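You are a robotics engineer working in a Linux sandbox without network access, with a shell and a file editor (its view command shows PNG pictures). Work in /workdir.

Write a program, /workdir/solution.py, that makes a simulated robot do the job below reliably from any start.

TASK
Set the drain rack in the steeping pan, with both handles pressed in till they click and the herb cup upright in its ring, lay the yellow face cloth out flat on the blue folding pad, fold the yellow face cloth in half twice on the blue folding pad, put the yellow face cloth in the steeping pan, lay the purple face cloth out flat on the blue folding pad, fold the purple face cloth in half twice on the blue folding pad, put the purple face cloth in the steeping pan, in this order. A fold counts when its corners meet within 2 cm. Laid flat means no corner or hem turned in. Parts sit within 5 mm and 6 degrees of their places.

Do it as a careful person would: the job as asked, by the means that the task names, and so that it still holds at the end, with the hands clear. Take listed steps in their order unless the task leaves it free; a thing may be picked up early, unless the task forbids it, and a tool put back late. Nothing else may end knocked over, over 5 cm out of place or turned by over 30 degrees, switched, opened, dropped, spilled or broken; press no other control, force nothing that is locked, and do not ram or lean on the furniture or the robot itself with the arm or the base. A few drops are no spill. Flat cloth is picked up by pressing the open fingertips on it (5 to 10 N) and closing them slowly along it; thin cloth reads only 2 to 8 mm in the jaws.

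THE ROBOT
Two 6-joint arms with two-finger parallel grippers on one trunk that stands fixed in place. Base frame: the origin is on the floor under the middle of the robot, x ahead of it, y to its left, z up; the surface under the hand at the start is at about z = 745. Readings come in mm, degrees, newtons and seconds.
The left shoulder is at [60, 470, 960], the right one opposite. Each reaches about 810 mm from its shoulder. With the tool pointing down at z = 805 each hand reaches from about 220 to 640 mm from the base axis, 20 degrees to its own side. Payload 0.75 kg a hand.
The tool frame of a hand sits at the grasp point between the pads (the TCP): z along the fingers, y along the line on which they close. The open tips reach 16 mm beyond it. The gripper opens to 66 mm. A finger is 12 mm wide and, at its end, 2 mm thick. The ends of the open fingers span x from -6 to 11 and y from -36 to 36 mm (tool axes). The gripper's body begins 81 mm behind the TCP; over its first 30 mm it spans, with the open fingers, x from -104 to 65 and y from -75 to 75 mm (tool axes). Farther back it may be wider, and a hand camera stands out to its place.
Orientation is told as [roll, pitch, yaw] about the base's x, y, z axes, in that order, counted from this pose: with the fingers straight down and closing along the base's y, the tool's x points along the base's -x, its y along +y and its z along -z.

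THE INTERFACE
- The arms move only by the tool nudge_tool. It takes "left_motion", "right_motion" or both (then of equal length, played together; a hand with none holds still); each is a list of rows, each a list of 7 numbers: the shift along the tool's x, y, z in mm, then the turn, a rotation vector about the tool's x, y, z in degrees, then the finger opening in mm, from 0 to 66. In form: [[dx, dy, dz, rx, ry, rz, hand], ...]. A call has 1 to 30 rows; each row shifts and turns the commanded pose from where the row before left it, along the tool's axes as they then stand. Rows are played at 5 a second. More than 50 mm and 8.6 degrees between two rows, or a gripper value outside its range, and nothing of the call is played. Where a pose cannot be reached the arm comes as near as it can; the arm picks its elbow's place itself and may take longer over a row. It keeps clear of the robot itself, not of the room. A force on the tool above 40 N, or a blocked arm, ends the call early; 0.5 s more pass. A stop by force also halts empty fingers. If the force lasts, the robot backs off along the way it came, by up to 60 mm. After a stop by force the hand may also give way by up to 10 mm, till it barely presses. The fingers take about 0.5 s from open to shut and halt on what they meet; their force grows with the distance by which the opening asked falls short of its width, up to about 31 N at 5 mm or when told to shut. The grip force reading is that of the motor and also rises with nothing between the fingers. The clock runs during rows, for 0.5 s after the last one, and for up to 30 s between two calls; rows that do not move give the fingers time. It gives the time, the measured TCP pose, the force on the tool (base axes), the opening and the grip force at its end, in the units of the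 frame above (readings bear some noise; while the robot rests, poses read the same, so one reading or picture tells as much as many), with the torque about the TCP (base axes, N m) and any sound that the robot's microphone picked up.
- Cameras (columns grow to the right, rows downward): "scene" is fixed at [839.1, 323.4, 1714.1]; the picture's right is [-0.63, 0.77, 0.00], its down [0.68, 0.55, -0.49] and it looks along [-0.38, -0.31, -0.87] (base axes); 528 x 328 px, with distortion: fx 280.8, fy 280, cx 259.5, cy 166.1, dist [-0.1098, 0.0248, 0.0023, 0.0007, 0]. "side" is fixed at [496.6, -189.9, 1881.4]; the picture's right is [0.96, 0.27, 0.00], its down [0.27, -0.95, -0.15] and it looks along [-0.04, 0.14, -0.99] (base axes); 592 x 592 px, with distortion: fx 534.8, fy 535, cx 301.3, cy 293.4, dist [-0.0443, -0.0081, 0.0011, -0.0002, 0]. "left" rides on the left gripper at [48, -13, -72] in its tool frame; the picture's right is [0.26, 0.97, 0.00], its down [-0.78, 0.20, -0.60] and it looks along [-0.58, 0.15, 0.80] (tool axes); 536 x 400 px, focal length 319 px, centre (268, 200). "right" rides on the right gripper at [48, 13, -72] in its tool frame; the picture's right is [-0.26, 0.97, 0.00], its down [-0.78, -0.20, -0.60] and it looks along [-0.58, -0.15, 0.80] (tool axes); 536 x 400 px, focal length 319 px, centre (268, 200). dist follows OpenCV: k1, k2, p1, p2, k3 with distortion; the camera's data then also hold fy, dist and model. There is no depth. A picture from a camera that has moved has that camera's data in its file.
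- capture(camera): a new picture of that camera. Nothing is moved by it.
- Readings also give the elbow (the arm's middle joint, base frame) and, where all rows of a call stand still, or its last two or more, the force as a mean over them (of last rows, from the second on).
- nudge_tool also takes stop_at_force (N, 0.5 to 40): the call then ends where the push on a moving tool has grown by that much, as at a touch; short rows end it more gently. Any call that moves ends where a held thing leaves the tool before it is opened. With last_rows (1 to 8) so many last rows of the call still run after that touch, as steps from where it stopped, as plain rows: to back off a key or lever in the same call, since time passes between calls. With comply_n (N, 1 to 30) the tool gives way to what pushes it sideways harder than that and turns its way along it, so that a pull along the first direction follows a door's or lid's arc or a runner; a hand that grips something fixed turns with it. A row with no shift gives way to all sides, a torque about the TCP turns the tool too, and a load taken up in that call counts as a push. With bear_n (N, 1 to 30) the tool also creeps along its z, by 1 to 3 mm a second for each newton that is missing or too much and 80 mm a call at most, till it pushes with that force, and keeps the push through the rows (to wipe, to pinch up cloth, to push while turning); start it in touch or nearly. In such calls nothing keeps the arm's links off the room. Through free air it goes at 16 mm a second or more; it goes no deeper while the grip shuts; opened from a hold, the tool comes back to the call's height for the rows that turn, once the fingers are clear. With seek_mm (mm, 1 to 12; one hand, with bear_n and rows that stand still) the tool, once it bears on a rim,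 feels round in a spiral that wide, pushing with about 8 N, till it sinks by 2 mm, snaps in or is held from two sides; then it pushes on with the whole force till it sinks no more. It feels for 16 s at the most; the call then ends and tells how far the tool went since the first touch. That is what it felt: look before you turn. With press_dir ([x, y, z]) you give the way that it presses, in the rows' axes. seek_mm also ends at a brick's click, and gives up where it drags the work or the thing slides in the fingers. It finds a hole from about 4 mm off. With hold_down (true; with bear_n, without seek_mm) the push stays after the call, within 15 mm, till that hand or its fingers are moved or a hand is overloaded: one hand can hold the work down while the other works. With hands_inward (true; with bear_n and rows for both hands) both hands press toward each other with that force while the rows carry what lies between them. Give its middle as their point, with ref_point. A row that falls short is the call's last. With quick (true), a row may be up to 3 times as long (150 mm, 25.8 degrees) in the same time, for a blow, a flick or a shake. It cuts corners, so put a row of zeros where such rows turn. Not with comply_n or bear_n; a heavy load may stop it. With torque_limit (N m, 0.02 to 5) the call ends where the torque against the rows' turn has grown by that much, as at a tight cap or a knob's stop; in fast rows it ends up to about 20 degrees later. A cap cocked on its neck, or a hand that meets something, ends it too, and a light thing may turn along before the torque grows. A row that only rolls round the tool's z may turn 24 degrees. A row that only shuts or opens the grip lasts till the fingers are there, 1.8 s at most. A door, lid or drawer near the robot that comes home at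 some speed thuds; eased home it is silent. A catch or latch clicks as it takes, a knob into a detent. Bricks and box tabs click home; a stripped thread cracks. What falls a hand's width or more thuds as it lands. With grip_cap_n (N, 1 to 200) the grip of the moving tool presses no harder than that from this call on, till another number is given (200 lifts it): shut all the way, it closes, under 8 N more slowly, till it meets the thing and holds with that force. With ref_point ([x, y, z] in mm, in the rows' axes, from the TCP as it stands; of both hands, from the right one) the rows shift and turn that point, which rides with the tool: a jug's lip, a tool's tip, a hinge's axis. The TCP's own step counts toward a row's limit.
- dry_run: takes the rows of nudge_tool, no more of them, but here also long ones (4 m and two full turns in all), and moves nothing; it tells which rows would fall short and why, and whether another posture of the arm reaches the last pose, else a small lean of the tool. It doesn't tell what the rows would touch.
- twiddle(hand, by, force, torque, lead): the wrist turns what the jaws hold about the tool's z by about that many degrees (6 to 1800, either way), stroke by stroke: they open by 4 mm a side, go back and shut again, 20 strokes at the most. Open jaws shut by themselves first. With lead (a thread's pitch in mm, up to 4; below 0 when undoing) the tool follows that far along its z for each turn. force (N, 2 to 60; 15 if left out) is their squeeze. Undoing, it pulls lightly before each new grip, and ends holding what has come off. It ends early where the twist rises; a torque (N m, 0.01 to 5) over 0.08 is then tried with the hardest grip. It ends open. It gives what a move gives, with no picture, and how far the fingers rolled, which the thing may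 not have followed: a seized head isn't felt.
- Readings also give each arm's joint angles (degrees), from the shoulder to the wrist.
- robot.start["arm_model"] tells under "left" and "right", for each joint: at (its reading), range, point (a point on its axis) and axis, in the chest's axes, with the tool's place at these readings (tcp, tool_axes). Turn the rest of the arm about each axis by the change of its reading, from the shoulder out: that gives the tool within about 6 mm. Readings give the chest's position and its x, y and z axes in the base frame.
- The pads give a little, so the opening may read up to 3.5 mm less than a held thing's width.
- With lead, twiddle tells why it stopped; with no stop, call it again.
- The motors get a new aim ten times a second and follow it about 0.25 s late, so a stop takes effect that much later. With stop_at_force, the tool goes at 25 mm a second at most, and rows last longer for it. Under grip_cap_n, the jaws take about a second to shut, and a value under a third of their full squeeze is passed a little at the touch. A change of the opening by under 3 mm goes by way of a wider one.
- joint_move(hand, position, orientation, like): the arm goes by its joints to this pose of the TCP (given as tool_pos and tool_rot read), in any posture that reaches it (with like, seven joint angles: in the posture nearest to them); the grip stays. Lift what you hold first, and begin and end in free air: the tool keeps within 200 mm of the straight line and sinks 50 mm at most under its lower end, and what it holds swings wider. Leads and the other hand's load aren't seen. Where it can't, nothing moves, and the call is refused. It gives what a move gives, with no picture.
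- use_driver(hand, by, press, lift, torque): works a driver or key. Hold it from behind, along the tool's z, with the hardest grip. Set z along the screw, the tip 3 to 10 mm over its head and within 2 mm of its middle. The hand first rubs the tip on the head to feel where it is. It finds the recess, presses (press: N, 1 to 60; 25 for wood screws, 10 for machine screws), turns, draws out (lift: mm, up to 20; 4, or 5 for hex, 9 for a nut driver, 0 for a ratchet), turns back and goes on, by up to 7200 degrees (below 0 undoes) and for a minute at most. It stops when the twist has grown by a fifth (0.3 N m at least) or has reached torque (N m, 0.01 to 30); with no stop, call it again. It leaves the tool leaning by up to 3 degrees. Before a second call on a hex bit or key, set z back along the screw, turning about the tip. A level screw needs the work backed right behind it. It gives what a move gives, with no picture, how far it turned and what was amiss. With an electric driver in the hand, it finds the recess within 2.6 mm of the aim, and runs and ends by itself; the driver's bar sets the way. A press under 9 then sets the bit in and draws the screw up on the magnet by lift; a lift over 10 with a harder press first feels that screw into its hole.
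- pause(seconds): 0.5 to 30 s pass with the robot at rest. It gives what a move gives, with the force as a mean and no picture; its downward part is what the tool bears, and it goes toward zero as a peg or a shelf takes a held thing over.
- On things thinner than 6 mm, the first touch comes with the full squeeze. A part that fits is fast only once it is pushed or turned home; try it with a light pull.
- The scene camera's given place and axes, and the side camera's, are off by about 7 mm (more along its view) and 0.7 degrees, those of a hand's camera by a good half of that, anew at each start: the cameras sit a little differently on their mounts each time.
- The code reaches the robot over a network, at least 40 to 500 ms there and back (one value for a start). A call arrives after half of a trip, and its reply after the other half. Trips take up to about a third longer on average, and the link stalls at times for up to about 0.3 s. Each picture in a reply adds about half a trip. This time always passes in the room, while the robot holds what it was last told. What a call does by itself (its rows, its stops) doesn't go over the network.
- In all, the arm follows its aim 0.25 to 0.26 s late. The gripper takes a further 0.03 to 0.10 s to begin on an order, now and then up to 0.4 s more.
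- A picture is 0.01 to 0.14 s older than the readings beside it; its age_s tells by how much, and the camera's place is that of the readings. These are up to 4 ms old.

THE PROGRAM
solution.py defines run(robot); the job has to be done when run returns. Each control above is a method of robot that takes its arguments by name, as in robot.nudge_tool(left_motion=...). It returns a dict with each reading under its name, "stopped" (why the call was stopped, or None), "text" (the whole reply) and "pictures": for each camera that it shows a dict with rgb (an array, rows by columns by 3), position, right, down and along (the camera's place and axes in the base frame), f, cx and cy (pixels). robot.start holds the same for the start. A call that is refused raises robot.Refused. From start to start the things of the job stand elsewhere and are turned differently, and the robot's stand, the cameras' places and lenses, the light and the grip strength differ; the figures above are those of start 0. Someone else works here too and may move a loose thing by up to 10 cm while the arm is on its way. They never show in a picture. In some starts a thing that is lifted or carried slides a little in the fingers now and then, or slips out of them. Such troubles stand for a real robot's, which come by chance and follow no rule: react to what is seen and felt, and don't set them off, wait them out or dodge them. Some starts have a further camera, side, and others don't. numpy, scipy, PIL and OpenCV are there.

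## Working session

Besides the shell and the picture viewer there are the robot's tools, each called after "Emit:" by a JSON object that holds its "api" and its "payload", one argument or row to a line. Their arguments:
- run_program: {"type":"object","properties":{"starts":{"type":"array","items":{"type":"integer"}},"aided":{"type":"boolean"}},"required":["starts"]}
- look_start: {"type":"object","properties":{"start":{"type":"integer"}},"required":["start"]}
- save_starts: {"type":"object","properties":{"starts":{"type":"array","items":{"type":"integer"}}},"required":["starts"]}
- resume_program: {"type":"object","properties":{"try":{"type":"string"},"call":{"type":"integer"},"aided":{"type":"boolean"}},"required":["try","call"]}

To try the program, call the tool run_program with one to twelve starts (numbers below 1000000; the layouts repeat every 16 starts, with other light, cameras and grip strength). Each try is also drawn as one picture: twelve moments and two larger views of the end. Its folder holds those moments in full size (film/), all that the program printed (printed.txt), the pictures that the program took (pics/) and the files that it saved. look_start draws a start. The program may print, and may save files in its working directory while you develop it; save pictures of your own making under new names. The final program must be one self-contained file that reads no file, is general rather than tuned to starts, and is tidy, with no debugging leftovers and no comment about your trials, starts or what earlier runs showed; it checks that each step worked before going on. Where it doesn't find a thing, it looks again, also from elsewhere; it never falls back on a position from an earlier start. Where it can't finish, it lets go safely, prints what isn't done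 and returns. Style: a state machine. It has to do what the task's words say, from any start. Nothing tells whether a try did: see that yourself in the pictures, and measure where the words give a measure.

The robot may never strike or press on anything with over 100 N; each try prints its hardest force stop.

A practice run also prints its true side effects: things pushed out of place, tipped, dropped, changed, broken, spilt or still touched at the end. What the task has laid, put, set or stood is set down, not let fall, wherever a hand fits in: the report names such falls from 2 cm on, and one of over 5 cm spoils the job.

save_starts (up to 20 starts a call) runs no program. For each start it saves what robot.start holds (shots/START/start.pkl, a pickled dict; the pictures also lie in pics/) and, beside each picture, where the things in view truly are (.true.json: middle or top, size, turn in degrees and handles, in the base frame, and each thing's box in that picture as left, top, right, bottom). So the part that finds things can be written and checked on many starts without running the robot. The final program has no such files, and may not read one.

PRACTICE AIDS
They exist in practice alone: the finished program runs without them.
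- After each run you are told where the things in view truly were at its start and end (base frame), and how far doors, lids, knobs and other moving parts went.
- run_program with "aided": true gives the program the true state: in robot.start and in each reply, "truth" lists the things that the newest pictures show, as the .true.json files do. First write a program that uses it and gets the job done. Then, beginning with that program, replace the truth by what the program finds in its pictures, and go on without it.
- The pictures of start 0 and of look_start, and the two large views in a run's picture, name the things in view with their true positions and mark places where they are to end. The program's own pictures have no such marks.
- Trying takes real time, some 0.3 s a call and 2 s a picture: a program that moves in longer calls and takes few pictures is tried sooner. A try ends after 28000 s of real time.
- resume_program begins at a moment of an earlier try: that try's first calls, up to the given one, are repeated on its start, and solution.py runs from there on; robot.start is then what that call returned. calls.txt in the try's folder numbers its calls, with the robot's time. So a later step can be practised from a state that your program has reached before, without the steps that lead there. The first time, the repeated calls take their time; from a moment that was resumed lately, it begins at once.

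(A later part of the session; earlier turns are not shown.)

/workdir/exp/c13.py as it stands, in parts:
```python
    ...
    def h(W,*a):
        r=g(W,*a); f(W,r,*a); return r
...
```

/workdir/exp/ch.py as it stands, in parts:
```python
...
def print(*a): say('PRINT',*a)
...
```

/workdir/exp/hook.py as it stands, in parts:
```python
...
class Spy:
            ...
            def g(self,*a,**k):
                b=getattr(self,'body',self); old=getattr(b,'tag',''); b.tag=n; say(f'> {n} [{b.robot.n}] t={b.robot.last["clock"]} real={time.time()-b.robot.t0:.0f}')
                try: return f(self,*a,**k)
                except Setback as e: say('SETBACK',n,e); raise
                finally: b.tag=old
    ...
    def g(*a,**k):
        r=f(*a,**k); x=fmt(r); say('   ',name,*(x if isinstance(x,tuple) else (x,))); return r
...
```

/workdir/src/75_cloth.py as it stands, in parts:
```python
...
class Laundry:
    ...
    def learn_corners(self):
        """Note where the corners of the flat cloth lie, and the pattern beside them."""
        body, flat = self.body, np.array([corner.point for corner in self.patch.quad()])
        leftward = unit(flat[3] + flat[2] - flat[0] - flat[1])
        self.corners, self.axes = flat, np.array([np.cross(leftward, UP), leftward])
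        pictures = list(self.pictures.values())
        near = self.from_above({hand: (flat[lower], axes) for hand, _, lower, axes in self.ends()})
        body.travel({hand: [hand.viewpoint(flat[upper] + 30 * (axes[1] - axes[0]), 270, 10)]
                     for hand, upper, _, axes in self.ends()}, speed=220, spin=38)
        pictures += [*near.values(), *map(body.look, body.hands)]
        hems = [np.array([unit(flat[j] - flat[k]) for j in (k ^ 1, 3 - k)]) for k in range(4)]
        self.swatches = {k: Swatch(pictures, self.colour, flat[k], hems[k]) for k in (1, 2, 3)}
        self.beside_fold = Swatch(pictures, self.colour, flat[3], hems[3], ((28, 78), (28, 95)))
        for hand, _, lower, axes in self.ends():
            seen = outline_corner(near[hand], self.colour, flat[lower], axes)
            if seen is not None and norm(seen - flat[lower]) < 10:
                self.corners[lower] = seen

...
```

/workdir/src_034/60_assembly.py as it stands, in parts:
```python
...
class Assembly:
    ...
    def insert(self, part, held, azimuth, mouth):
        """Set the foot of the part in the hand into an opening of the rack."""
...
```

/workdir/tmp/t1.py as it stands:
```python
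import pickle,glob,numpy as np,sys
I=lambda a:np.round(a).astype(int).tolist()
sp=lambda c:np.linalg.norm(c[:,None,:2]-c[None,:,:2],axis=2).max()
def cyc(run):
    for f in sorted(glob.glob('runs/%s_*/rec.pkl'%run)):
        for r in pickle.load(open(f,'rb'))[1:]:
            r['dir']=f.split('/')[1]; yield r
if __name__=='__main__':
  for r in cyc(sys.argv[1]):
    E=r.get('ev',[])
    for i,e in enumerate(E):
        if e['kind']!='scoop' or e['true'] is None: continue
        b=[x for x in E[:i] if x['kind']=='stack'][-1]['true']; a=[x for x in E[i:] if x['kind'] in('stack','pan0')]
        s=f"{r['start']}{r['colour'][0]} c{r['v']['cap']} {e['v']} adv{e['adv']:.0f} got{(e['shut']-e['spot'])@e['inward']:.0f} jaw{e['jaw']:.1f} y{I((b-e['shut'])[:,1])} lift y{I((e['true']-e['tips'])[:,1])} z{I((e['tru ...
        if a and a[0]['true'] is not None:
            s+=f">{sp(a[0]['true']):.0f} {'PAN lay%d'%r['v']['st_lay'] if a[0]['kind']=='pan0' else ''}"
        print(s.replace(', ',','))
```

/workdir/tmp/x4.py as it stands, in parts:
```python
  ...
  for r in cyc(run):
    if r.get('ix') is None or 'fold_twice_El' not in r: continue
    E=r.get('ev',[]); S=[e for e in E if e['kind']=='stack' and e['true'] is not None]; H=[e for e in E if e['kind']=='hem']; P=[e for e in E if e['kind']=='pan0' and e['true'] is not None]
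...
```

Emit:
{"api": "run_program", "payload": {
  "starts": [120,121,122,123,124,125,126,127,128,129,130,131],
  "aided": true
}}

```text
start 120: the program ran to its end; ended at 1458 s after 848 calls; force stops 4, the hardest at 40 N; side effects: none; picture: runs/035_start120/film.png
truly, at the start (base frame, mm): drain rack middle [463.0, 12.0, 765.0], turned 60.0 degrees; herb cup middle [293.0, -409.0, 774.0], turned 89.0 degrees; lifting handle middle [401.0, -191.0, 782.0], turned -95.0 degrees; lifting handle middle [306.0, -200.0, 782.0], turned -43.0 degrees; face cloth middle [339.0, 313.0, 770.0], its own corners [[289.0, 364.0, 748.0], [301.0, 255.0, 748.0], [436.0, 289.0, 748.0], [285.0, 394.0, 771.0]], 26% lying open; blue folding pad top [445.0, -45.0, 749.0], turned 90.0 degrees; pan top [495.0, -380.0, 749.0], turned -90.0 degrees; face cloth middle [634.0, 342.0, 767.0], its own corners [[657.0, 325.0, 748.0], [570.0, 283.0, 753.0], [753.0, 373.0, 748.0], [680.0, 447.0, 748.0]], 32% lying open; steeping pan middle [495.0, -380.0, 770.0], turned -90.0 degrees
truly, at the end (base frame, mm): drain rack middle [500.0, -381.0, 765.0], turned 90.0 degrees; herb cup middle [617.0, -315.0, 787.0], turned 91.0 degrees; lifting handle middle [380.0, -381.0, 797.0], turned -64.0 degrees; lifting handle middle [620.0, -381.0, 797.0], turned -90.0 degrees; face cloth middle [497.0, -383.0, 773.0], its own corners [[456.0, -308.0, 761.0], [447.0, -318.0, 765.0], [429.0, -310.0, 766.0], [459.0, -302.0, 772.0]], 28% lying open; blue folding pad top [445.0, -45.0, 749.0], turned 90.0 degrees; pan top [499.0, -380.0, 749.0], turned 90.0 degrees; face cloth middle [365.0, 145.0, 761.0], its own corners [[314.0, -30.0, 752.0], [417.0, 50.0,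 753.0], [432.0, 315.0, 766.0], [375.0, 173.0, 748.0]], 41% lying open; steeping pan middle [499.0, -380.0, 770.0], turned -90.0 degrees

start 121: the program ran to its end; ended at 1488 s after 801 calls; force stops 0; side effects: none; picture: runs/035_start121/film.png
truly, at the start (base frame, mm): drain rack middle [571.0, 18.0, 765.0], turned 62.0 degrees; herb cup middle [338.0, -388.0, 774.0], turned 169.0 degrees; lifting handle middle [314.0, -289.0, 778.0], turned 95.0 degrees; lifting handle middle [348.0, -80.0, 782.0], turned -83.0 degrees; face cloth middle [391.0, 384.0, 770.0], its own corners [[364.0, 448.0, 748.0], [351.0, 344.0, 748.0], [475.0, 318.0, 749.0], [362.0, 477.0, 775.0]], 25% lying open; blue folding pad top [495.0, 5.0, 749.0], turned 90.0 degrees; pan top [545.0, -330.0, 749.0], turned -90.0 degrees; face cloth middle [653.0, 368.0, 765.0], its own corners [[678.0, 359.0, 748.0], [592.0, 303.0, 763.0], [766.0, 412.0, 748.0], [663.0, 517.0, 748.0]], 37% lying open; steeping pan middle [545.0, -330.0, 770.0], turned -90.0 degrees
truly, at the end (base frame, mm): drain rack middle [550.0, -329.0, 765.0], turned 90.0 degrees; herb cup middle [666.0, -263.0, 787.0], turned 171.0 degrees; lifting handle middle [670.0, -329.0, 797.0], turned 113.0 degrees; lifting handle middle [430.0, -329.0, 797.0], turned -88.0 degrees; face cloth middle [539.0, -333.0, 772.0], its own corners [[502.0, -260.0, 769.0], [489.0, -267.0, 761.0], [481.0, -267.0, 767.0], [487.0, -257.0, 779.0]], 27% lying open; blue folding pad top [495.0, 5.0, 749.0], turned 90.0 degrees; pan top [549.0, -329.0, 749.0], turned 90.0 degrees; face cloth middle [466.0, 18.0, 752.0], its own corners [[335.0, -123.0, 752.0], [328.0, 144.0, 769.0], [594.0, 160.0, 752.0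], [609.0, -116.0, 755.0]], 100% lying open; steeping pan middle [549.0, -329.0, 770.0], turned -90.0 degrees

start 122: the program ran to its end; ended at 1382 s after 784 calls; force stops 3, the hardest at 47 N; side effects: none; picture: runs/035_start122/film.png
truly, at the start (base frame, mm): drain rack middle [490.0, 86.0, 765.0], turned -64.0 degrees; herb cup middle [290.0, -399.0, 774.0], turned -92.0 degrees; lifting handle middle [418.0, -122.0, 782.0], turned 97.0 degrees; lifting handle middle [276.0, -317.0, 778.0], turned 0.0 degrees; face cloth middle [334.0, 428.0, 767.0], its own corners [[317.0, 503.0, 748.0], [275.0, 410.0, 748.0], [410.0, 365.0, 748.0], [375.0, 509.0, 774.0]], 27% lying open; blue folding pad top [445.0, 55.0, 749.0], turned 90.0 degrees; pan top [495.0, -280.0, 749.0], turned -90.0 degrees; face cloth middle [527.0, 419.0, 765.0], its own corners [[560.0, 419.0, 750.0], [487.0, 339.0, 748.0], [606.0, 483.0, 791.0], [517.0, 561.0, 752.0]], 30% lying open; steeping pan middle [495.0, -280.0, 770.0], turned -90.0 degrees
truly, at the end (base frame, mm): drain rack middle [498.0, -278.0, 765.0], turned -90.0 degrees; herb cup middle [382.0, -344.0, 787.0], turned -119.0 degrees; lifting handle middle [378.0, -277.0, 797.0], turned 53.0 degrees; lifting handle middle [618.0, -279.0, 797.0], turned -46.0 degrees; face cloth middle [419.0, 80.0, 766.0], its own corners [[328.0, 68.0, 752.0], [351.0, -25.0, 759.0], [346.0, 101.0, 752.0], [334.0, 99.0, 759.0]], 31% lying open; blue folding pad top [445.0, 55.0, 749.0], turned 90.0 degrees; pan top [498.0, -277.0, 749.0], turned -90.0 degrees; face cloth middle [527.0, 419.0, 765.0], its own corners [[560.0, 419.0, 750.0], [487.0, 339.0, 748.0], [606.0, 483.0, 791.0], [517.0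, 561.0, 752.0]], 30% lying open; steeping pan middle [498.0, -277.0, 770.0], turned -90.0 degrees

start 123: the program ran to its end; ended at 1432 s after 654 calls; force stops 2, the hardest at 47 N; side effects: none; picture: runs/035_start123/film.png
truly, at the start (base frame, mm): drain rack middle [531.0, 6.0, 765.0], turned -77.0 degrees; herb cup middle [291.0, -415.0, 774.0], turned -80.0 degrees; lifting handle middle [300.0, -499.0, 778.0], turned -178.0 degrees; lifting handle middle [310.0, -92.0, 782.0], turned 87.0 degrees; face cloth middle [366.0, 316.0, 768.0], its own corners [[355.0, 387.0, 748.0], [311.0, 295.0, 748.0], [446.0, 229.0, 748.0], [363.0, 413.0, 760.0]], 26% lying open; blue folding pad top [445.0, 5.0, 749.0], turned 90.0 degrees; pan top [495.0, -330.0, 749.0], turned -90.0 degrees; face cloth middle [570.0, 427.0, 762.0], its own corners [[590.0, 400.0, 748.0], [517.0, 340.0, 769.0], [690.0, 421.0, 748.0], [605.0, 543.0, 748.0]], 41% lying open; steeping pan middle [495.0, -330.0, 770.0], turned -90.0 degrees
truly, at the end (base frame, mm): drain rack middle [499.0, -330.0, 765.0], turned -90.0 degrees; herb cup middle [384.0, -396.0, 787.0], turned -21.0 degrees; lifting handle middle [619.0, -330.0, 797.0], turned 178.0 degrees; lifting handle middle [379.0, -330.0, 797.0], turned 69.0 degrees; face cloth middle [404.0, 146.0, 758.0], its own corners [[455.0, 4.0, 755.0], [289.0, 121.0, 753.0], [387.0, 302.0, 798.0], [415.0, 62.0, 763.0]], 45% lying open; blue folding pad top [445.0, 5.0, 749.0], turned 90.0 degrees; pan top [498.0, -329.0, 749.0], turned -90.0 degrees; face cloth middle [570.0, 427.0, 762.0], its own corners [[590.0, 400.0, 748.0], [517.0, 340.0, 769.0], [690.0, 421.0, 748.0], [605.0, 543.0, 748.0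]], 41% lying open; steeping pan middle [498.0, -329.0, 770.0], turned -90.0 degrees

start 124: the program ran to its end; ended at 1598 s after 743 calls; force stops 5, the hardest at 47 N; side effects: none; picture: runs/035_start124/film.png
truly, at the start (base frame, mm): drain rack middle [432.0, 72.0, 765.0], turned 105.0 degrees; herb cup middle [296.0, -360.0, 774.0], turned -133.0 degrees; lifting handle middle [407.0, -106.0, 782.0], turned -128.0 degrees; lifting handle middle [312.0, -290.0, 778.0], turned -147.0 degrees; face cloth middle [351.0, 424.0, 768.0], its own corners [[304.0, 478.0, 748.0], [333.0, 374.0, 748.0], [439.0, 377.0, 748.0], [343.0, 536.0, 756.0]], 26% lying open; blue folding pad top [445.0, 55.0, 749.0], turned 90.0 degrees; pan top [495.0, -280.0, 749.0], turned -90.0 degrees; face cloth middle [590.0, 448.0, 765.0], its own corners [[619.0, 444.0, 748.0], [532.0, 375.0, 750.0], [705.0, 493.0, 748.0], [597.0, 592.0, 748.0]], 34% lying open; steeping pan middle [495.0, -280.0, 770.0], turned -90.0 degrees
truly, at the end (base frame, mm): drain rack middle [499.0, -277.0, 765.0], turned 90.0 degrees; herb cup middle [615.0, -211.0, 787.0], turned -73.0 degrees; lifting handle middle [379.0, -277.0, 797.0], turned -126.0 degrees; lifting handle middle [619.0, -277.0, 797.0], turned -143.0 degrees; face cloth middle [502.0, -295.0, 772.0], its own corners [[440.0, -245.0, 761.0], [432.0, -233.0, 772.0], [424.0, -251.0, 771.0], [430.0, -247.0, 766.0]], 27% lying open; blue folding pad top [445.0, 55.0, 749.0], turned 90.0 degrees; pan top [497.0, -279.0, 749.0], turned 90.0 degrees; face cloth middle [344.0, 75.0, 755.0], its own corners [[305.0, -61.0, 752.0], [261.0, 207.0, 761.0], [268.0, 195.0, 760.0], [312.0, -72.0, 766.0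]], 51% lying open; steeping pan middle [497.0, -279.0, 770.0], turned -90.0 degrees

start 125: the program ran to its end; ended at 1583 s after 860 calls; force stops 0; side effects: none; picture: runs/035_start125/film.png
truly, at the start (base frame, mm): drain rack middle [499.0, -21.0, 765.0], turned -58.0 degrees; herb cup middle [297.0, -490.0, 774.0], turned -50.0 degrees; lifting handle middle [291.0, -430.0, 778.0], turned 173.0 degrees; lifting handle middle [296.0, -230.0, 782.0], turned -176.0 degrees; face cloth middle [368.0, 309.0, 769.0], its own corners [[355.0, 379.0, 748.0], [298.0, 300.0, 754.0], [441.0, 213.0, 748.0], [344.0, 397.0, 769.0]], 24% lying open; blue folding pad top [445.0, -45.0, 749.0], turned 90.0 degrees; pan top [495.0, -380.0, 749.0], turned -90.0 degrees; face cloth middle [620.0, 349.0, 767.0], its own corners [[650.0, 352.0, 748.0], [591.0, 257.0, 755.0], [615.0, 443.0, 778.0], [593.0, 486.0, 752.0]], 27% lying open; steeping pan middle [495.0, -380.0, 770.0], turned -90.0 degrees
truly, at the end (base frame, mm): drain rack middle [499.0, -379.0, 765.0], turned -90.0 degrees; herb cup middle [383.0, -445.0, 787.0], turned -52.0 degrees; lifting handle middle [619.0, -379.0, 797.0], turned 122.0 degrees; lifting handle middle [379.0, -379.0, 797.0], turned 156.0 degrees; face cloth middle [493.0, -394.0, 773.0], its own corners [[443.0, -321.0, 770.0], [453.0, -313.0, 771.0], [467.0, -315.0, 761.0], [452.0, -319.0, 767.0]], 25% lying open; blue folding pad top [445.0, -45.0, 749.0], turned 90.0 degrees; pan top [497.0, -380.0, 749.0], turned -90.0 degrees; face cloth middle [434.0, -28.0, 752.0], its own corners [[288.0, -160.0, 757.0], [301.0, 115.0, 757.0], [579.0, 106.0, 752.0], [564.0, -172.0, 752.0]], 100% lying open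; steeping pan middle [497.0, -380.0, 770.0], turned -90.0 degrees

start 126: the program ran to its end; ended at 1378 s after 757 calls; force stops 1, the hardest at 43 N; side effects: none; picture: runs/035_start126/film.png
truly, at the start (base frame, mm): drain rack middle [467.0, 56.0, 765.0], turned -46.0 degrees; herb cup middle [336.0, -340.0, 774.0], turned 66.0 degrees; lifting handle middle [316.0, -203.0, 778.0], turned -58.0 degrees; lifting handle middle [407.0, -178.0, 782.0], turned -11.0 degrees; face cloth middle [425.0, 333.0, 768.0], its own corners [[389.0, 389.0, 748.0], [380.0, 283.0, 748.0], [521.0, 293.0, 748.0], [357.0, 394.0, 748.0]], 26% lying open; blue folding pad top [495.0, 5.0, 749.0], turned 90.0 degrees; pan top [545.0, -330.0, 749.0], turned -90.0 degrees; face cloth middle [635.0, 369.0, 766.0], its own corners [[656.0, 363.0, 748.0], [571.0, 307.0, 758.0], [752.0, 406.0, 748.0], [654.0, 513.0, 751.0]], 35% lying open
truly, at the end (base frame, mm): drain rack middle [549.0, -328.0, 765.0], turned -90.0 degrees; herb cup middle [434.0, -393.0, 787.0], turned 102.0 degrees; lifting handle middle [669.0, -328.0, 797.0], turned -63.0 degrees; lifting handle middle [429.0, -327.0, 797.0], turned -82.0 degrees; face cloth middle [549.0, -334.0, 772.0], its own corners [[473.0, -282.0, 764.0], [480.0, -281.0, 776.0], [495.0, -266.0, 773.0], [482.0, -277.0, 761.0]], 26% lying open; blue folding pad top [495.0, 5.0, 749.0], turned 90.0 degrees; pan top [549.0, -329.0, 749.0], turned -90.0 degrees; face cloth middle [444.0, 48.0, 763.0], its own corners [[456.0, -86.0, 765.0], [449.0, -51.0, 752.0], [453.0, 22.0, 793.0], [460.0, 53.0, 773.0]], 37% lying open; steeping pan middle [549.0, -329.0, 770.0], turned -90.0 degrees

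start 127: the program ran to its end; ended at 1519 s after 796 calls; force stops 1, the hardest at 51 N; side effects: none; picture: runs/035_start127/film.png
truly, at the start (base frame, mm): drain rack middle [424.0, 49.0, 765.0], turned 173.0 degrees; herb cup middle [308.0, -393.0, 774.0], turned 81.0 degrees; lifting handle middle [412.0, -147.0, 782.0], turned 129.0 degrees; lifting handle middle [300.0, -280.0, 778.0], turned -45.0 degrees; face cloth middle [418.0, 383.0, 771.0], its own corners [[401.0, 454.0, 748.0], [348.0, 374.0, 750.0], [488.0, 285.0, 748.0], [409.0, 471.0, 791.0]], 24% lying open; blue folding pad top [495.0, 5.0, 749.0], turned 90.0 degrees; pan top [545.0, -330.0, 749.0], turned -90.0 degrees; face cloth middle [651.0, 405.0, 766.0], its own corners [[685.0, 407.0, 748.0], [617.0, 325.0, 749.0], [639.0, 499.0, 776.0], [647.0, 545.0, 751.0]], 26% lying open
truly, at the end (base frame, mm): drain rack middle [548.0, -325.0, 765.0], turned 89.0 degrees; herb cup middle [665.0, -261.0, 787.0], turned 81.0 degrees; lifting handle middle [428.0, -324.0, 797.0], turned 53.0 degrees; lifting handle middle [668.0, -327.0, 797.0], turned -111.0 degrees; face cloth middle [554.0, -336.0, 774.0], its own corners [[524.0, -266.0, 776.0], [486.0, -278.0, 774.0], [493.0, -281.0, 792.0], [500.0, -269.0, 804.0]], 26% lying open; blue folding pad top [495.0, 5.0, 749.0], turned 90.0 degrees; pan top [547.0, -327.0, 749.0], turned 90.0 degrees; face cloth middle [414.0, 11.0, 756.0], its own corners [[423.0, -126.0, 752.0], [467.0, -138.0, 752.0], [528.0, 131.0, 752.0], [442.0, 149.0, 752.0]], 58% lying open; steeping pan middle [547.0, -327.0, 770.0], turned -90.0 degrees

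start 128: the program ran to its end; ended at 1368 s after 721 calls; force stops 0; side effects: none; picture: runs/035_start128/film.png
truly, at the start (base frame, mm): drain rack middle [526.0, 46.0, 765.0], turned -60.0 degrees; herb cup middle [312.0, -481.0, 774.0], turned 107.0 degrees; lifting handle middle [356.0, -207.0, 778.0], turned 152.0 degrees; lifting handle middle [312.0, -378.0, 778.0], turned 94.0 degrees; face cloth middle [409.0, 358.0, 769.0], its own corners [[385.0, 430.0, 748.0], [337.0, 342.0, 749.0], [484.0, 290.0, 748.0], [389.0, 449.0, 789.0]], 25% lying open; blue folding pad top [495.0, 5.0, 749.0], turned 90.0 degrees; pan top [545.0, -330.0, 749.0], turned -90.0 degrees; face cloth middle [676.0, 386.0, 767.0], its own corners [[699.0, 387.0, 748.0], [670.0, 303.0, 784.0], [753.0, 466.0, 748.0], [652.0, 498.0, 748.0]], 33% lying open; steeping pan middle [545.0, -330.0, 770.0], turned -90.0 degrees
truly, at the end (base frame, mm): drain rack middle [548.0, -329.0, 765.0], turned -90.0 degrees; herb cup middle [433.0, -396.0, 787.0], turned 100.0 degrees; lifting handle middle [428.0, -330.0, 797.0], turned 162.0 degrees; lifting handle middle [668.0, -328.0, 797.0], turned 126.0 degrees; face cloth middle [470.0, 22.0, 752.0], its own corners [[605.0, -117.0, 752.0], [603.0, 159.0, 753.0], [330.0, 159.0, 757.0], [336.0, -111.0, 764.0]], 100% lying open; blue folding pad top [495.0, 5.0, 749.0], turned 90.0 degrees; pan top [548.0, -330.0, 749.0], turned -90.0 degrees; face cloth middle [676.0, 386.0, 767.0], its own corners [[699.0, 387.0, 748.0], [670.0, 303.0, 784.0], [753.0, 466.0, 748.0], [652.0, 498.0, 748.0]], 33% lying open; steeping pan middle [548.0, -330.0, 770.0], turned -90.0 degrees

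start 129: the program ran to its end; ended at 1370 s after 745 calls; force stops 1, the hardest at 50 N; side effects: none; picture: runs/035_start129/film.png
truly, at the start (base frame, mm): drain rack middle [525.0, -59.0, 765.0], turned 135.0 degrees; herb cup middle [299.0, -431.0, 774.0], turned -85.0 degrees; lifting handle middle [352.0, -553.0, 778.0], turned 76.0 degrees; lifting handle middle [313.0, -21.0, 782.0], turned -112.0 degrees; face cloth middle [333.0, 266.0, 768.0], its own corners [[323.0, 336.0, 748.0], [282.0, 244.0, 748.0], [408.0, 188.0, 748.0], [339.0, 369.0, 763.0]], 25% lying open; blue folding pad top [445.0, -45.0, 749.0], turned 90.0 degrees; pan top [495.0, -380.0, 749.0], turned -90.0 degrees; face cloth middle [550.0, 310.0, 767.0], its own corners [[584.0, 310.0, 749.0], [512.0, 231.0, 748.0], [556.0, 407.0, 777.0], [545.0, 449.0, 751.0]], 26% lying open; steeping pan middle [495.0, -380.0, 770.0], turned -90.0 degrees
truly, at the end (base frame, mm): drain rack middle [499.0, -379.0, 765.0], turned 90.0 degrees; herb cup middle [615.0, -314.0, 787.0], turned -97.0 degrees; lifting handle middle [619.0, -379.0, 797.0], turned 81.0 degrees; lifting handle middle [379.0, -379.0, 797.0], turned -177.0 degrees; face cloth middle [496.0, -385.0, 771.0], its own corners [[438.0, -326.0, 781.0], [436.0, -310.0, 763.0], [430.0, -323.0, 768.0], [418.0, -330.0, 771.0]], 28% lying open; blue folding pad top [445.0, -45.0, 749.0], turned 90.0 degrees; pan top [497.0, -380.0, 749.0], turned 90.0 degrees; face cloth middle [384.0, 110.0, 760.0], its own corners [[474.0, 66.0, 752.0], [311.0, -55.0, 759.0], [329.0, 73.0, 752.0], [387.0, 241.0, 795.0]], 46% lying open; steeping pan middle [497.0, -380.0, 770.0], turned -90.0 degrees

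start 130: the program ran to its end; ended at 1461 s after 669 calls; force stops 3, the hardest at 40 N; side effects: none; picture: runs/035_start130/film.png
truly, at the start (base frame, mm): drain rack middle [459.0, 98.0, 765.0], turned -29.0 degrees; herb cup middle [327.0, -447.0, 774.0], turned -171.0 degrees; lifting handle middle [333.0, -128.0, 782.0], turned 121.0 degrees; lifting handle middle [465.0, -129.0, 782.0], turned 109.0 degrees; face cloth middle [320.0, 406.0, 769.0], its own corners [[282.0, 462.0, 748.0], [261.0, 360.0, 752.0], [402.0, 369.0, 748.0], [250.0, 465.0, 748.0]], 25% lying open; blue folding pad top [445.0, 55.0, 749.0], turned 90.0 degrees; pan top [495.0, -280.0, 749.0], turned -90.0 degrees; face cloth middle [539.0, 433.0, 767.0], its own corners [[571.0, 428.0, 748.0], [490.0, 358.0, 750.0], [550.0, 529.0, 776.0], [559.0, 572.0, 751.0]], 26% lying open; steeping pan middle [495.0, -280.0, 770.0], turned -90.0 degrees
truly, at the end (base frame, mm): drain rack middle [498.0, -282.0, 765.0], turned -90.0 degrees; herb cup middle [382.0, -348.0, 787.0], turned -123.0 degrees; lifting handle middle [618.0, -282.0, 797.0], turned 57.0 degrees; lifting handle middle [378.0, -282.0, 797.0], turned 22.0 degrees; face cloth middle [487.0, -283.0, 771.0], its own corners [[445.0, -206.0, 774.0], [433.0, -211.0, 764.0], [432.0, -213.0, 770.0], [420.0, -216.0, 773.0]], 27% lying open; blue folding pad top [445.0, 55.0, 749.0], turned 90.0 degrees; pan top [496.0, -280.0, 749.0], turned -90.0 degrees; face cloth middle [434.0, 77.0, 752.0], its own corners [[572.0, -63.0, 752.0], [297.0, -60.0, 760.0], [294.0, 214.0, 759.0], [569.0, 215.0, 752.0]], 100% lying open; steeping pan middle [496.0, -280.0, 770.0], turned -90.0 degrees

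start 131: the program ran to its end; ended at 1578 s after 745 calls; force stops 2, the hardest at 40 N; side effects: none; picture: runs/035_start131/film.png
truly, at the start (base frame, mm): drain rack middle [528.0, -43.0, 765.0], turned 170.0 degrees; herb cup middle [307.0, -530.0, 774.0], turned -162.0 degrees; lifting handle middle [338.0, -245.0, 782.0], turned 118.0 degrees; lifting handle middle [365.0, -59.0, 782.0], turned 112.0 degrees; face cloth middle [376.0, 252.0, 770.0], its own corners [[358.0, 321.0, 748.0], [312.0, 230.0, 750.0], [461.0, 172.0, 748.0], [334.0, 346.0, 763.0]], 23% lying open; blue folding pad top [445.0, -95.0, 749.0], turned 90.0 degrees; pan top [495.0, -430.0, 749.0], turned -90.0 degrees; face cloth middle [582.0, 292.0, 768.0], its own corners [[616.0, 292.0, 748.0], [555.0, 207.0, 751.0], [561.0, 385.0, 776.0], [568.0, 432.0, 752.0]], 25% lying open; steeping pan middle [495.0, -430.0, 770.0], turned -90.0 degrees
truly, at the end (base frame, mm): drain rack middle [498.0, -428.0, 765.0], turned 90.0 degrees; herb cup middle [613.0, -362.0, 787.0], turned 153.0 degrees; lifting handle middle [618.0, -428.0, 797.0], turned 84.0 degrees; lifting handle middle [378.0, -428.0, 797.0], turned 13.0 degrees; face cloth middle [482.0, -424.0, 773.0], its own corners [[453.0, -343.0, 761.0], [443.0, -347.0, 773.0], [429.0, -354.0, 769.0], [433.0, -351.0, 761.0]], 25% lying open; blue folding pad top [445.0, -95.0, 749.0], turned 90.0 degrees; pan top [496.0, -430.0, 749.0], turned 90.0 degrees; face cloth middle [382.0, 35.0, 760.0], its own corners [[350.0, -115.0, 753.0], [326.0, -78.0, 754.0], [463.0, 75.0, 758.0], [486.0, 23.0, 752.0]], 42% lying open; steeping pan middle [496.0, -430.0, 770.0], turned -90.0 degrees
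```

```bash
cd /workdir; for s in $(seq 120 131); do echo -n "$s: "; grep -E "^PRINT|Traceback|Error" runs/035_start$s/dev.log | grep -v "Not done" | cut -c7-90 | sed 's/The \(.\)[a-z]* cloth is opened again: /\1:/; s/the corners of the //' | uniq -c | awk '{$1=$1};1' | tr '\n' ';' | cut -c1-600; echo; done; cat > tmp/y1.py <<'E'
import sys; sys.path.insert(0,'tmp')
from t1 import *
for r in cyc(sys.argv[1]):
    if r.get('ix') is None or 'fold_twice_El' not in r: continue
    E=r.get('ev',[]); G=[e for e in E if e['kind']=='held']; S=[e for e in E if e['kind']=='stack']; H=[e for e in E if e['kind']=='hem']; m=[e for e in E if e['kind']=='mid'][-1]; v=r['v']
    if not S or S[0]['true'] is None: continue
    ax=m['axes']; t=S[0]['true']; h=H[-1]['true']; g=G[-1]; A=lambda x:I(ax@x)
    print(f"{r['start']}{r['colour'][0]} l{v['f_lean']} r{v['f_roll']} j{r['fold_twice_Pl']['jaw']:.1f} n{len(H)} R{A(h[1]-h[0])} L{A(h[2]-h[3])} mid{A(m['true'][1]-m['true'][0])}{A(m['est'][1]-m['est'][0])} G{[None if e['found'] is None else A(e['found']-e['aim'])[1] for e in G]} miss{A(t[3]-g['aim'])} | {A(t[1]-t[0])}{A(t[2]-t[3])}{A(t[3]-t[0])} w{sp(t):.0f} est{S[0]['r']:.0f}".replace(', ',','))
E
./py tmp/y1.py 035
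```

```text
120: 1 y:it does not lie folded in the pan;3 y:the first fold failed;1 y:it does not lie folded in the pan;

121: 1 y:the first fold failed;1 p:forced;1 p:not in pan;

122: 1 y:second fold do not meet;2 LAY_OUT: the pinch caught no cloth;3 y:it does not lie folded in the pan;

123: 1 LAY_OUT: the pinch caught no cloth;1 y:the first fold failed;1 y:second fold do not meet;1 LAY_OUT: the cloth slipped out of the fingers;

124: 2 p:the first fold failed;1 p:not in pan;

125: 1 y:the first fold failed;1 LAY_OUT: the cloth slipped out of the fingers;3 p:the first fold failed;1 p:forced;

126: 4 y:the first fold failed;1 FOLD_TWICE: the pinch did not catch just the two layers;1 p:forced;

127: 1 LAY_OUT: the pinch caught no cloth;7 p:the first fold failed;

128: 1 y:the first fold failed;1 y:second fold do not meet;6 y:the first fold failed;

129: 1 p:forced;1 p:the first fold failed;1 LAY_OUT: the cloth slipped out of the fingers;2 LAY_OUT: the pinch caught no cloth;1 p:the first fold failed;1 p:second fold do not meet;

130: 1 FIT_CUP: the herb cup was moved;1 y:the first fold failed;1 p:the first fold failed;1 p:first fold do not meet;

131: 1 y:first fold do not meet;1 LAY_OUT: the cloth slipped out of the fingers;1 FOLD_ONCE: the pinch caught no cloth;1 p:the first fold failed;1 p:forced;

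120y l3 r24 j4.2 n4 R[9,-15] L[10,-13] mid[11,-5][6,-7] G[24,-1] miss[-5,-1] | [13,-6][10,-17][-1,1] w20 est20
120y l3 r32 j6.3 n2 R[10,-12] L[6,-13] mid[11,-4][7,-5] G[None,16,0] miss[-1,0] | [11,-4][11,-18][2,6] w21 est16
120y l3 r24 j3.8 n3 R[4,-8] L[10,-11] mid[3,-2][2,-2] G[32,3,0] miss[-4,-6] | [3,-2][10,-24][-8,5] w26 est26
121y l12 r24 j5.2 n5 R[9,-15] L[9,-13] mid[9,-13][7,-16] G[None,3,-3] miss[1,-6] | [9,-14][5,-5][5,-12] w20 est20
121p l3 r24 j6.2 n3 R[8,-11] L[5,-15] mid[9,-5][6,-8] G[None,8,13,-2] miss[-2,-7] | [11,-6][7,-13][1,-6] w21 est20
121p l12 r32 j5.5 n2 R[14,-12] L[12,-13] mid[13,-10][6,-15] G[7,2] miss[-2,2] | [11,-12][8,-3][-2,-4] w16 est16
122y l3 r24 j5.7 n4 R[12,-11] L[-2,-23] mid[14,-9][8,-13] G[24,1] miss[7,2] | [13,-10][0,-3][12,-2] w16 estinf
122y l12 r24 j3.9 n2 R[15,-5] L[5,-11] mid[17,0][11,-4] G[15,-5] miss[-3,-3] | [12,-5][9,-19][2,3] w21 est15
122y l3 r32 j3.9 n2 R[9,-12] L[8,-18] mid[10,-2][6,-7] G[18,5,1] miss[-1,6] | [8,-4][4,-20][2,6] w20 est16
122y l3 r24 j4.1 n3 R[13,-12] L[5,-12] mid[12,-3][9,-5] G[17,4,2] miss[0,4] | [12,-4][8,-16][5,6] w18 est15
123y l12 r24 j5.2 n3 R[8,-13] L[9,-14] mid[1,9][2,-5] G[35,None,None] miss[-5,1] | [0,8][13,-28][-10,18] w30 est31
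124y l3 r32 j6.5 n2 R[10,-7] L[9,-11] mid[10,-3][4,-7] G[32,4,-4] miss[-2,-3] | [5,-6][8,-14][-3,-1] w16 est14
124p l3 r32 j4.3 n5 R[7,-12] L[6,-18] mid[7,-5][5,-7] G[16,1] miss[2,7] | [7,-5][7,-17][2,7] w18 est15
125y l12 r24 j6.2 n3 R[10,-11] L[5,-15] mid[13,-4][11,-7] G[32,None,None,None] miss[-3,-2] | [9,-9][6,-8][3,-2] w13 est14
125p l3 r24 j6.4 n3 R[10,-10] L[15,-18] mid[11,-6][9,-7] G[40,11,1] miss[-3,1] | [11,-7][13,-14][-2,3] w19 est20
126y l12 r24 j6.3 n4 R[9,-16] L[6,-17] mid[7,-6][5,-6] G[None,None,None] miss[-7,12] | [8,-6][10,-10][-1,14] w22 est22
126p l3 r24 j4.0 n3 R[6,1] L[10,-16] mid[5,1][3,-9] G[17,1] miss[4,2] | [5,0][7,-17][3,11] w18 est17
127y l12 r24 j6.4 n2 R[13,-12] L[10,-14] mid[11,-8][10,-12] G[None,None] miss[-4,13] | [12,-7][11,-11][-1,15] w26 est25
128y l12 r24 j4.3 n2 R[12,-18] L[9,-20] mid[8,-1][3,-1] G[None,None,-2] miss[3,-1] | [4,-4][3,-14][5,7] w14 estinf
129y l12 r32 j4.4 n4 R[5,-14] L[6,-12] mid[4,-1][3,0] G[29,None,None] miss[-1,0] | [4,-2][3,-22][4,10] w22 est21
129p l12 r24 j4.8 n2 R[9,-9] L[13,-16] mid[6,6][2,-4] G[31,5,1] miss[-1,3] | [6,-10][12,-20][-5,13] w25 est23
129p l12 r32 j4.7 n2 R[11,-12] L[12,-14] mid[12,-1][7,-5] G[23,2,-2] miss[-4,6] | [9,-2][11,-20][0,9] w23 estinf
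130y l3 r32 j3.9 n1 R[5,-7] L[9,-13] mid[3,1][2,-6] G[20,3,-1] miss[2,-2] | [2,1][7,-20][1,7] w21 est17
131y l12 r24 j7.0 n4 R[11,-14] L[9,-12] mid[9,-8][3,-10] G[40,11,1] miss[-6,2] | [7,-11][9,-10][-4,2] w17 est14
131p l12 r32 j6.3 n4 R[15,-15] L[14,-18] mid[17,-9][15,-8] G[41,-3] miss[-3,8] | [17,-12][15,-12][4,8] w24 est22
```

```bash
cd /workdir; cat > tmp/y2.py <<'E'
import sys; sys.path.insert(0,'tmp')
from t1 import *
for r in cyc(sys.argv[1]):
    E=r.get('ev',[]); H=[e for e in E if e['kind']=='hem']
    if not H or any(e['kind']=='mid' for e in E): continue
    e=H[-1]; h=e['true']; A=lambda x:I(e['axes']@x)
    if h is None: continue
    print(f"{r['start']}{r['colour'][0]} n{len(H)} #{e['n']} j{r['fold_once_Pr']['jaw']:.1f},{r['fold_once_Pl']['jaw']:.1f} R{A(h[1]-h[0])} L{A(h[2]-h[3])} r{None if e['r'] is None else I(e['r'])} sw{[round(s[0],2) for s in r['sw'][-4:]]}".replace(', ',','))
E
./py tmp/y2.py 035
```

```text
120y n5 #434 j2.6,3.5 R[6,-8] L[4,-9] rNone sw[0.27,0.41,0.32,0.24]
120y n1 #492 j4.0,3.5 R[52,-8] L[62,-12] rNone sw[0.25,0.28,0.24,0.25]
120y n2 #564 j2.7,5.4 R[-1,-7] L[4,-15] rNone sw[0.42,0.58,0.29,0.29]
121y n2 #239 j2.8,3.3 R[8,-13] L[7,-11] rNone sw[0.42,0.46,0.32,0.34]
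123y n1 #217 j4.1,2.4 R[24,-15] L[-5,-22] rNone sw[0.38,0.65,0.25,0.28]
124p n2 #330 j2.2,2.3 R[20,-14] L[6,-16] rNone sw[0.41,0.52,0.29,0.32]
124p n1 #376 j4.5,2.7 R[37,-10] L[-8,-21] rNone sw[0.3,0.55,0.33,0.3]
124p n4 #732 j3.5,3.9 R[5,-12] L[3,-14] r[[2,-17],[1,-15]] sw[0.57,0.56,0.46,0.48]
125y n1 #202 j4.5,5.9 R[17,-6] L[4,-19] rNone sw[0.28,0.66,0.23,0.28]
125p n7 #490 j3.0,3.6 R[6,-10] L[5,-17] rNone sw[0.42,0.5,0.32,0.3]
125p n3 #566 j2.7,3.6 R[12,-9] L[17,-24] rNone sw[0.53,0.49,0.3,0.26]
125p n2 #629 j2.8,3.7 R[10,-10] L[12,-14] rNone sw[0.5,0.46,0.33,0.32]
126y n1 #231 j2.5,3.5 R[21,-16] L[15,-17] rNone sw[0.36,0.6,0.32,0.27]
126y n1 #304 j4.4,3.8 R[14,-15] L[10,-24] rNone sw[0.57,0.59,0.31,0.32]
126y n1 #360 j3.9,3.7 R[21,-21] L[15,-24] rNone sw[0.52,0.41,0.3,0.28]
126y n1 #419 j3.1,3.6 R[9,-14] L[12,-19] rNone sw[0.51,0.58,0.28,0.24]
127p n3 #365 j4.1,3.0 R[24,-22] L[8,-11] rNone sw[0.52,0.47,0.32,0.31]
127p n1 #416 j4.0,3.9 R[37,-8] L[26,-20] rNone sw[0.44,0.42,0.34,0.28]
127p n2 #512 j2.5,4.3 R[19,-14] L[12,-23] rNone sw[0.54,0.43,0.34,0.27]
127p n2 #571 j3.7,4.7 R[13,-13] L[13,-19] rNone sw[0.5,0.39,0.3,0.31]
127p n2 #637 j3.8,4.5 R[12,-12] L[19,-24] rNone sw[0.55,0.43,0.33,0.33]
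127p n1 #688 j4.2,4.4 R[35,-17] L[18,-28] rNone sw[0.47,0.54,0.29,0.32]
127p n3 #781 j3.9,4.1 R[11,-16] L[12,-22] rNone sw[0.48,0.5,0.33,0.31]
128y n1 #202 j3.5,3.1 R[23,-19] L[8,-25] rNone sw[0.42,0.35,0.33,0.33]
128y n1 #379 j3.3,3.3 R[46,-10] L[30,-19] rNone sw[0.32,0.36,0.29,0.31]
128y n1 #484 j2.5,4.0 R[20,-10] L[12,-16] rNone sw[0.34,0.65,0.26,0.29]
128y n1 #535 j2.6,3.7 R[9,-6] L[20,-15] rNone sw[0.34,0.56,0.31,0.26]
128y n1 #591 j2.8,3.9 R[20,-13] L[13,-16] rNone sw[0.44,0.5,0.27,0.26]
128y n1 #642 j3.9,4.6 R[16,-17] L[14,-22] rNone sw[0.41,0.66,0.26,0.28]
128y n1 #693 j3.5,5.1 R[15,-15] L[18,-20] rNone sw[0.44,0.73,0.26,0.26]
129p n1 #491 j2.3,2.7 R[26,-17] L[2,-19] rNone sw[0.5,0.57,0.26,0.25]
129p n2 #646 j4.3,2.6 R[10,-12] L[5,-18] rNone sw[0.33,0.61,0.34,0.33]
130y n5 #327 j3.4,2.3 R[5,-9] L[5,-13] rNone sw[0.28,0.41,0.32,0.28]
130p n1 #512 j2.7,3.6 R[23,-16] L[-11,-26] rNone sw[0.28,0.39,0.33,0.28]
130p n7 #639 j2.9,3.5 R[11,-13] L[-3,-10] r[[2,-11],[6,-15]] sw[0.34,0.55,0.35,0.54]
131y n7 #314 j4.8,3.1 R[8,-12] L[1,-12] r[[4,2],[6,-13]] sw[0.44,0.61,0.34,0.56]
131p n3 #587 j2.6,3.8 R[18,-13] L[39,-6] rNone sw[0.34,0.56,0.31,0.33]
```

```bash
cd /workdir; ls; wc -l src/*.py
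```

```text
__pycache__
cl
dev.py
dv.py
ex.sh
exp
fake.py
lg
pics
py
runs
shots
solution.py
src
src_027
src_028
src_029
src_034
start0
tmp
   121 src/10_base.py
    54 src/20_kin.py
   237 src/25_body.py
   157 src/30_rack_vision.py
    75 src/35_colour.py
   106 src/40_calib.py
   171 src/45_parts.py
    46 src/50_grasp.py
   331 src/60_assembly.py
   126 src/70_cloth_vision.py
    69 src/72_weave.py
   646 src/75_cloth.py
   210 src/80_job.py
  2349 total
```

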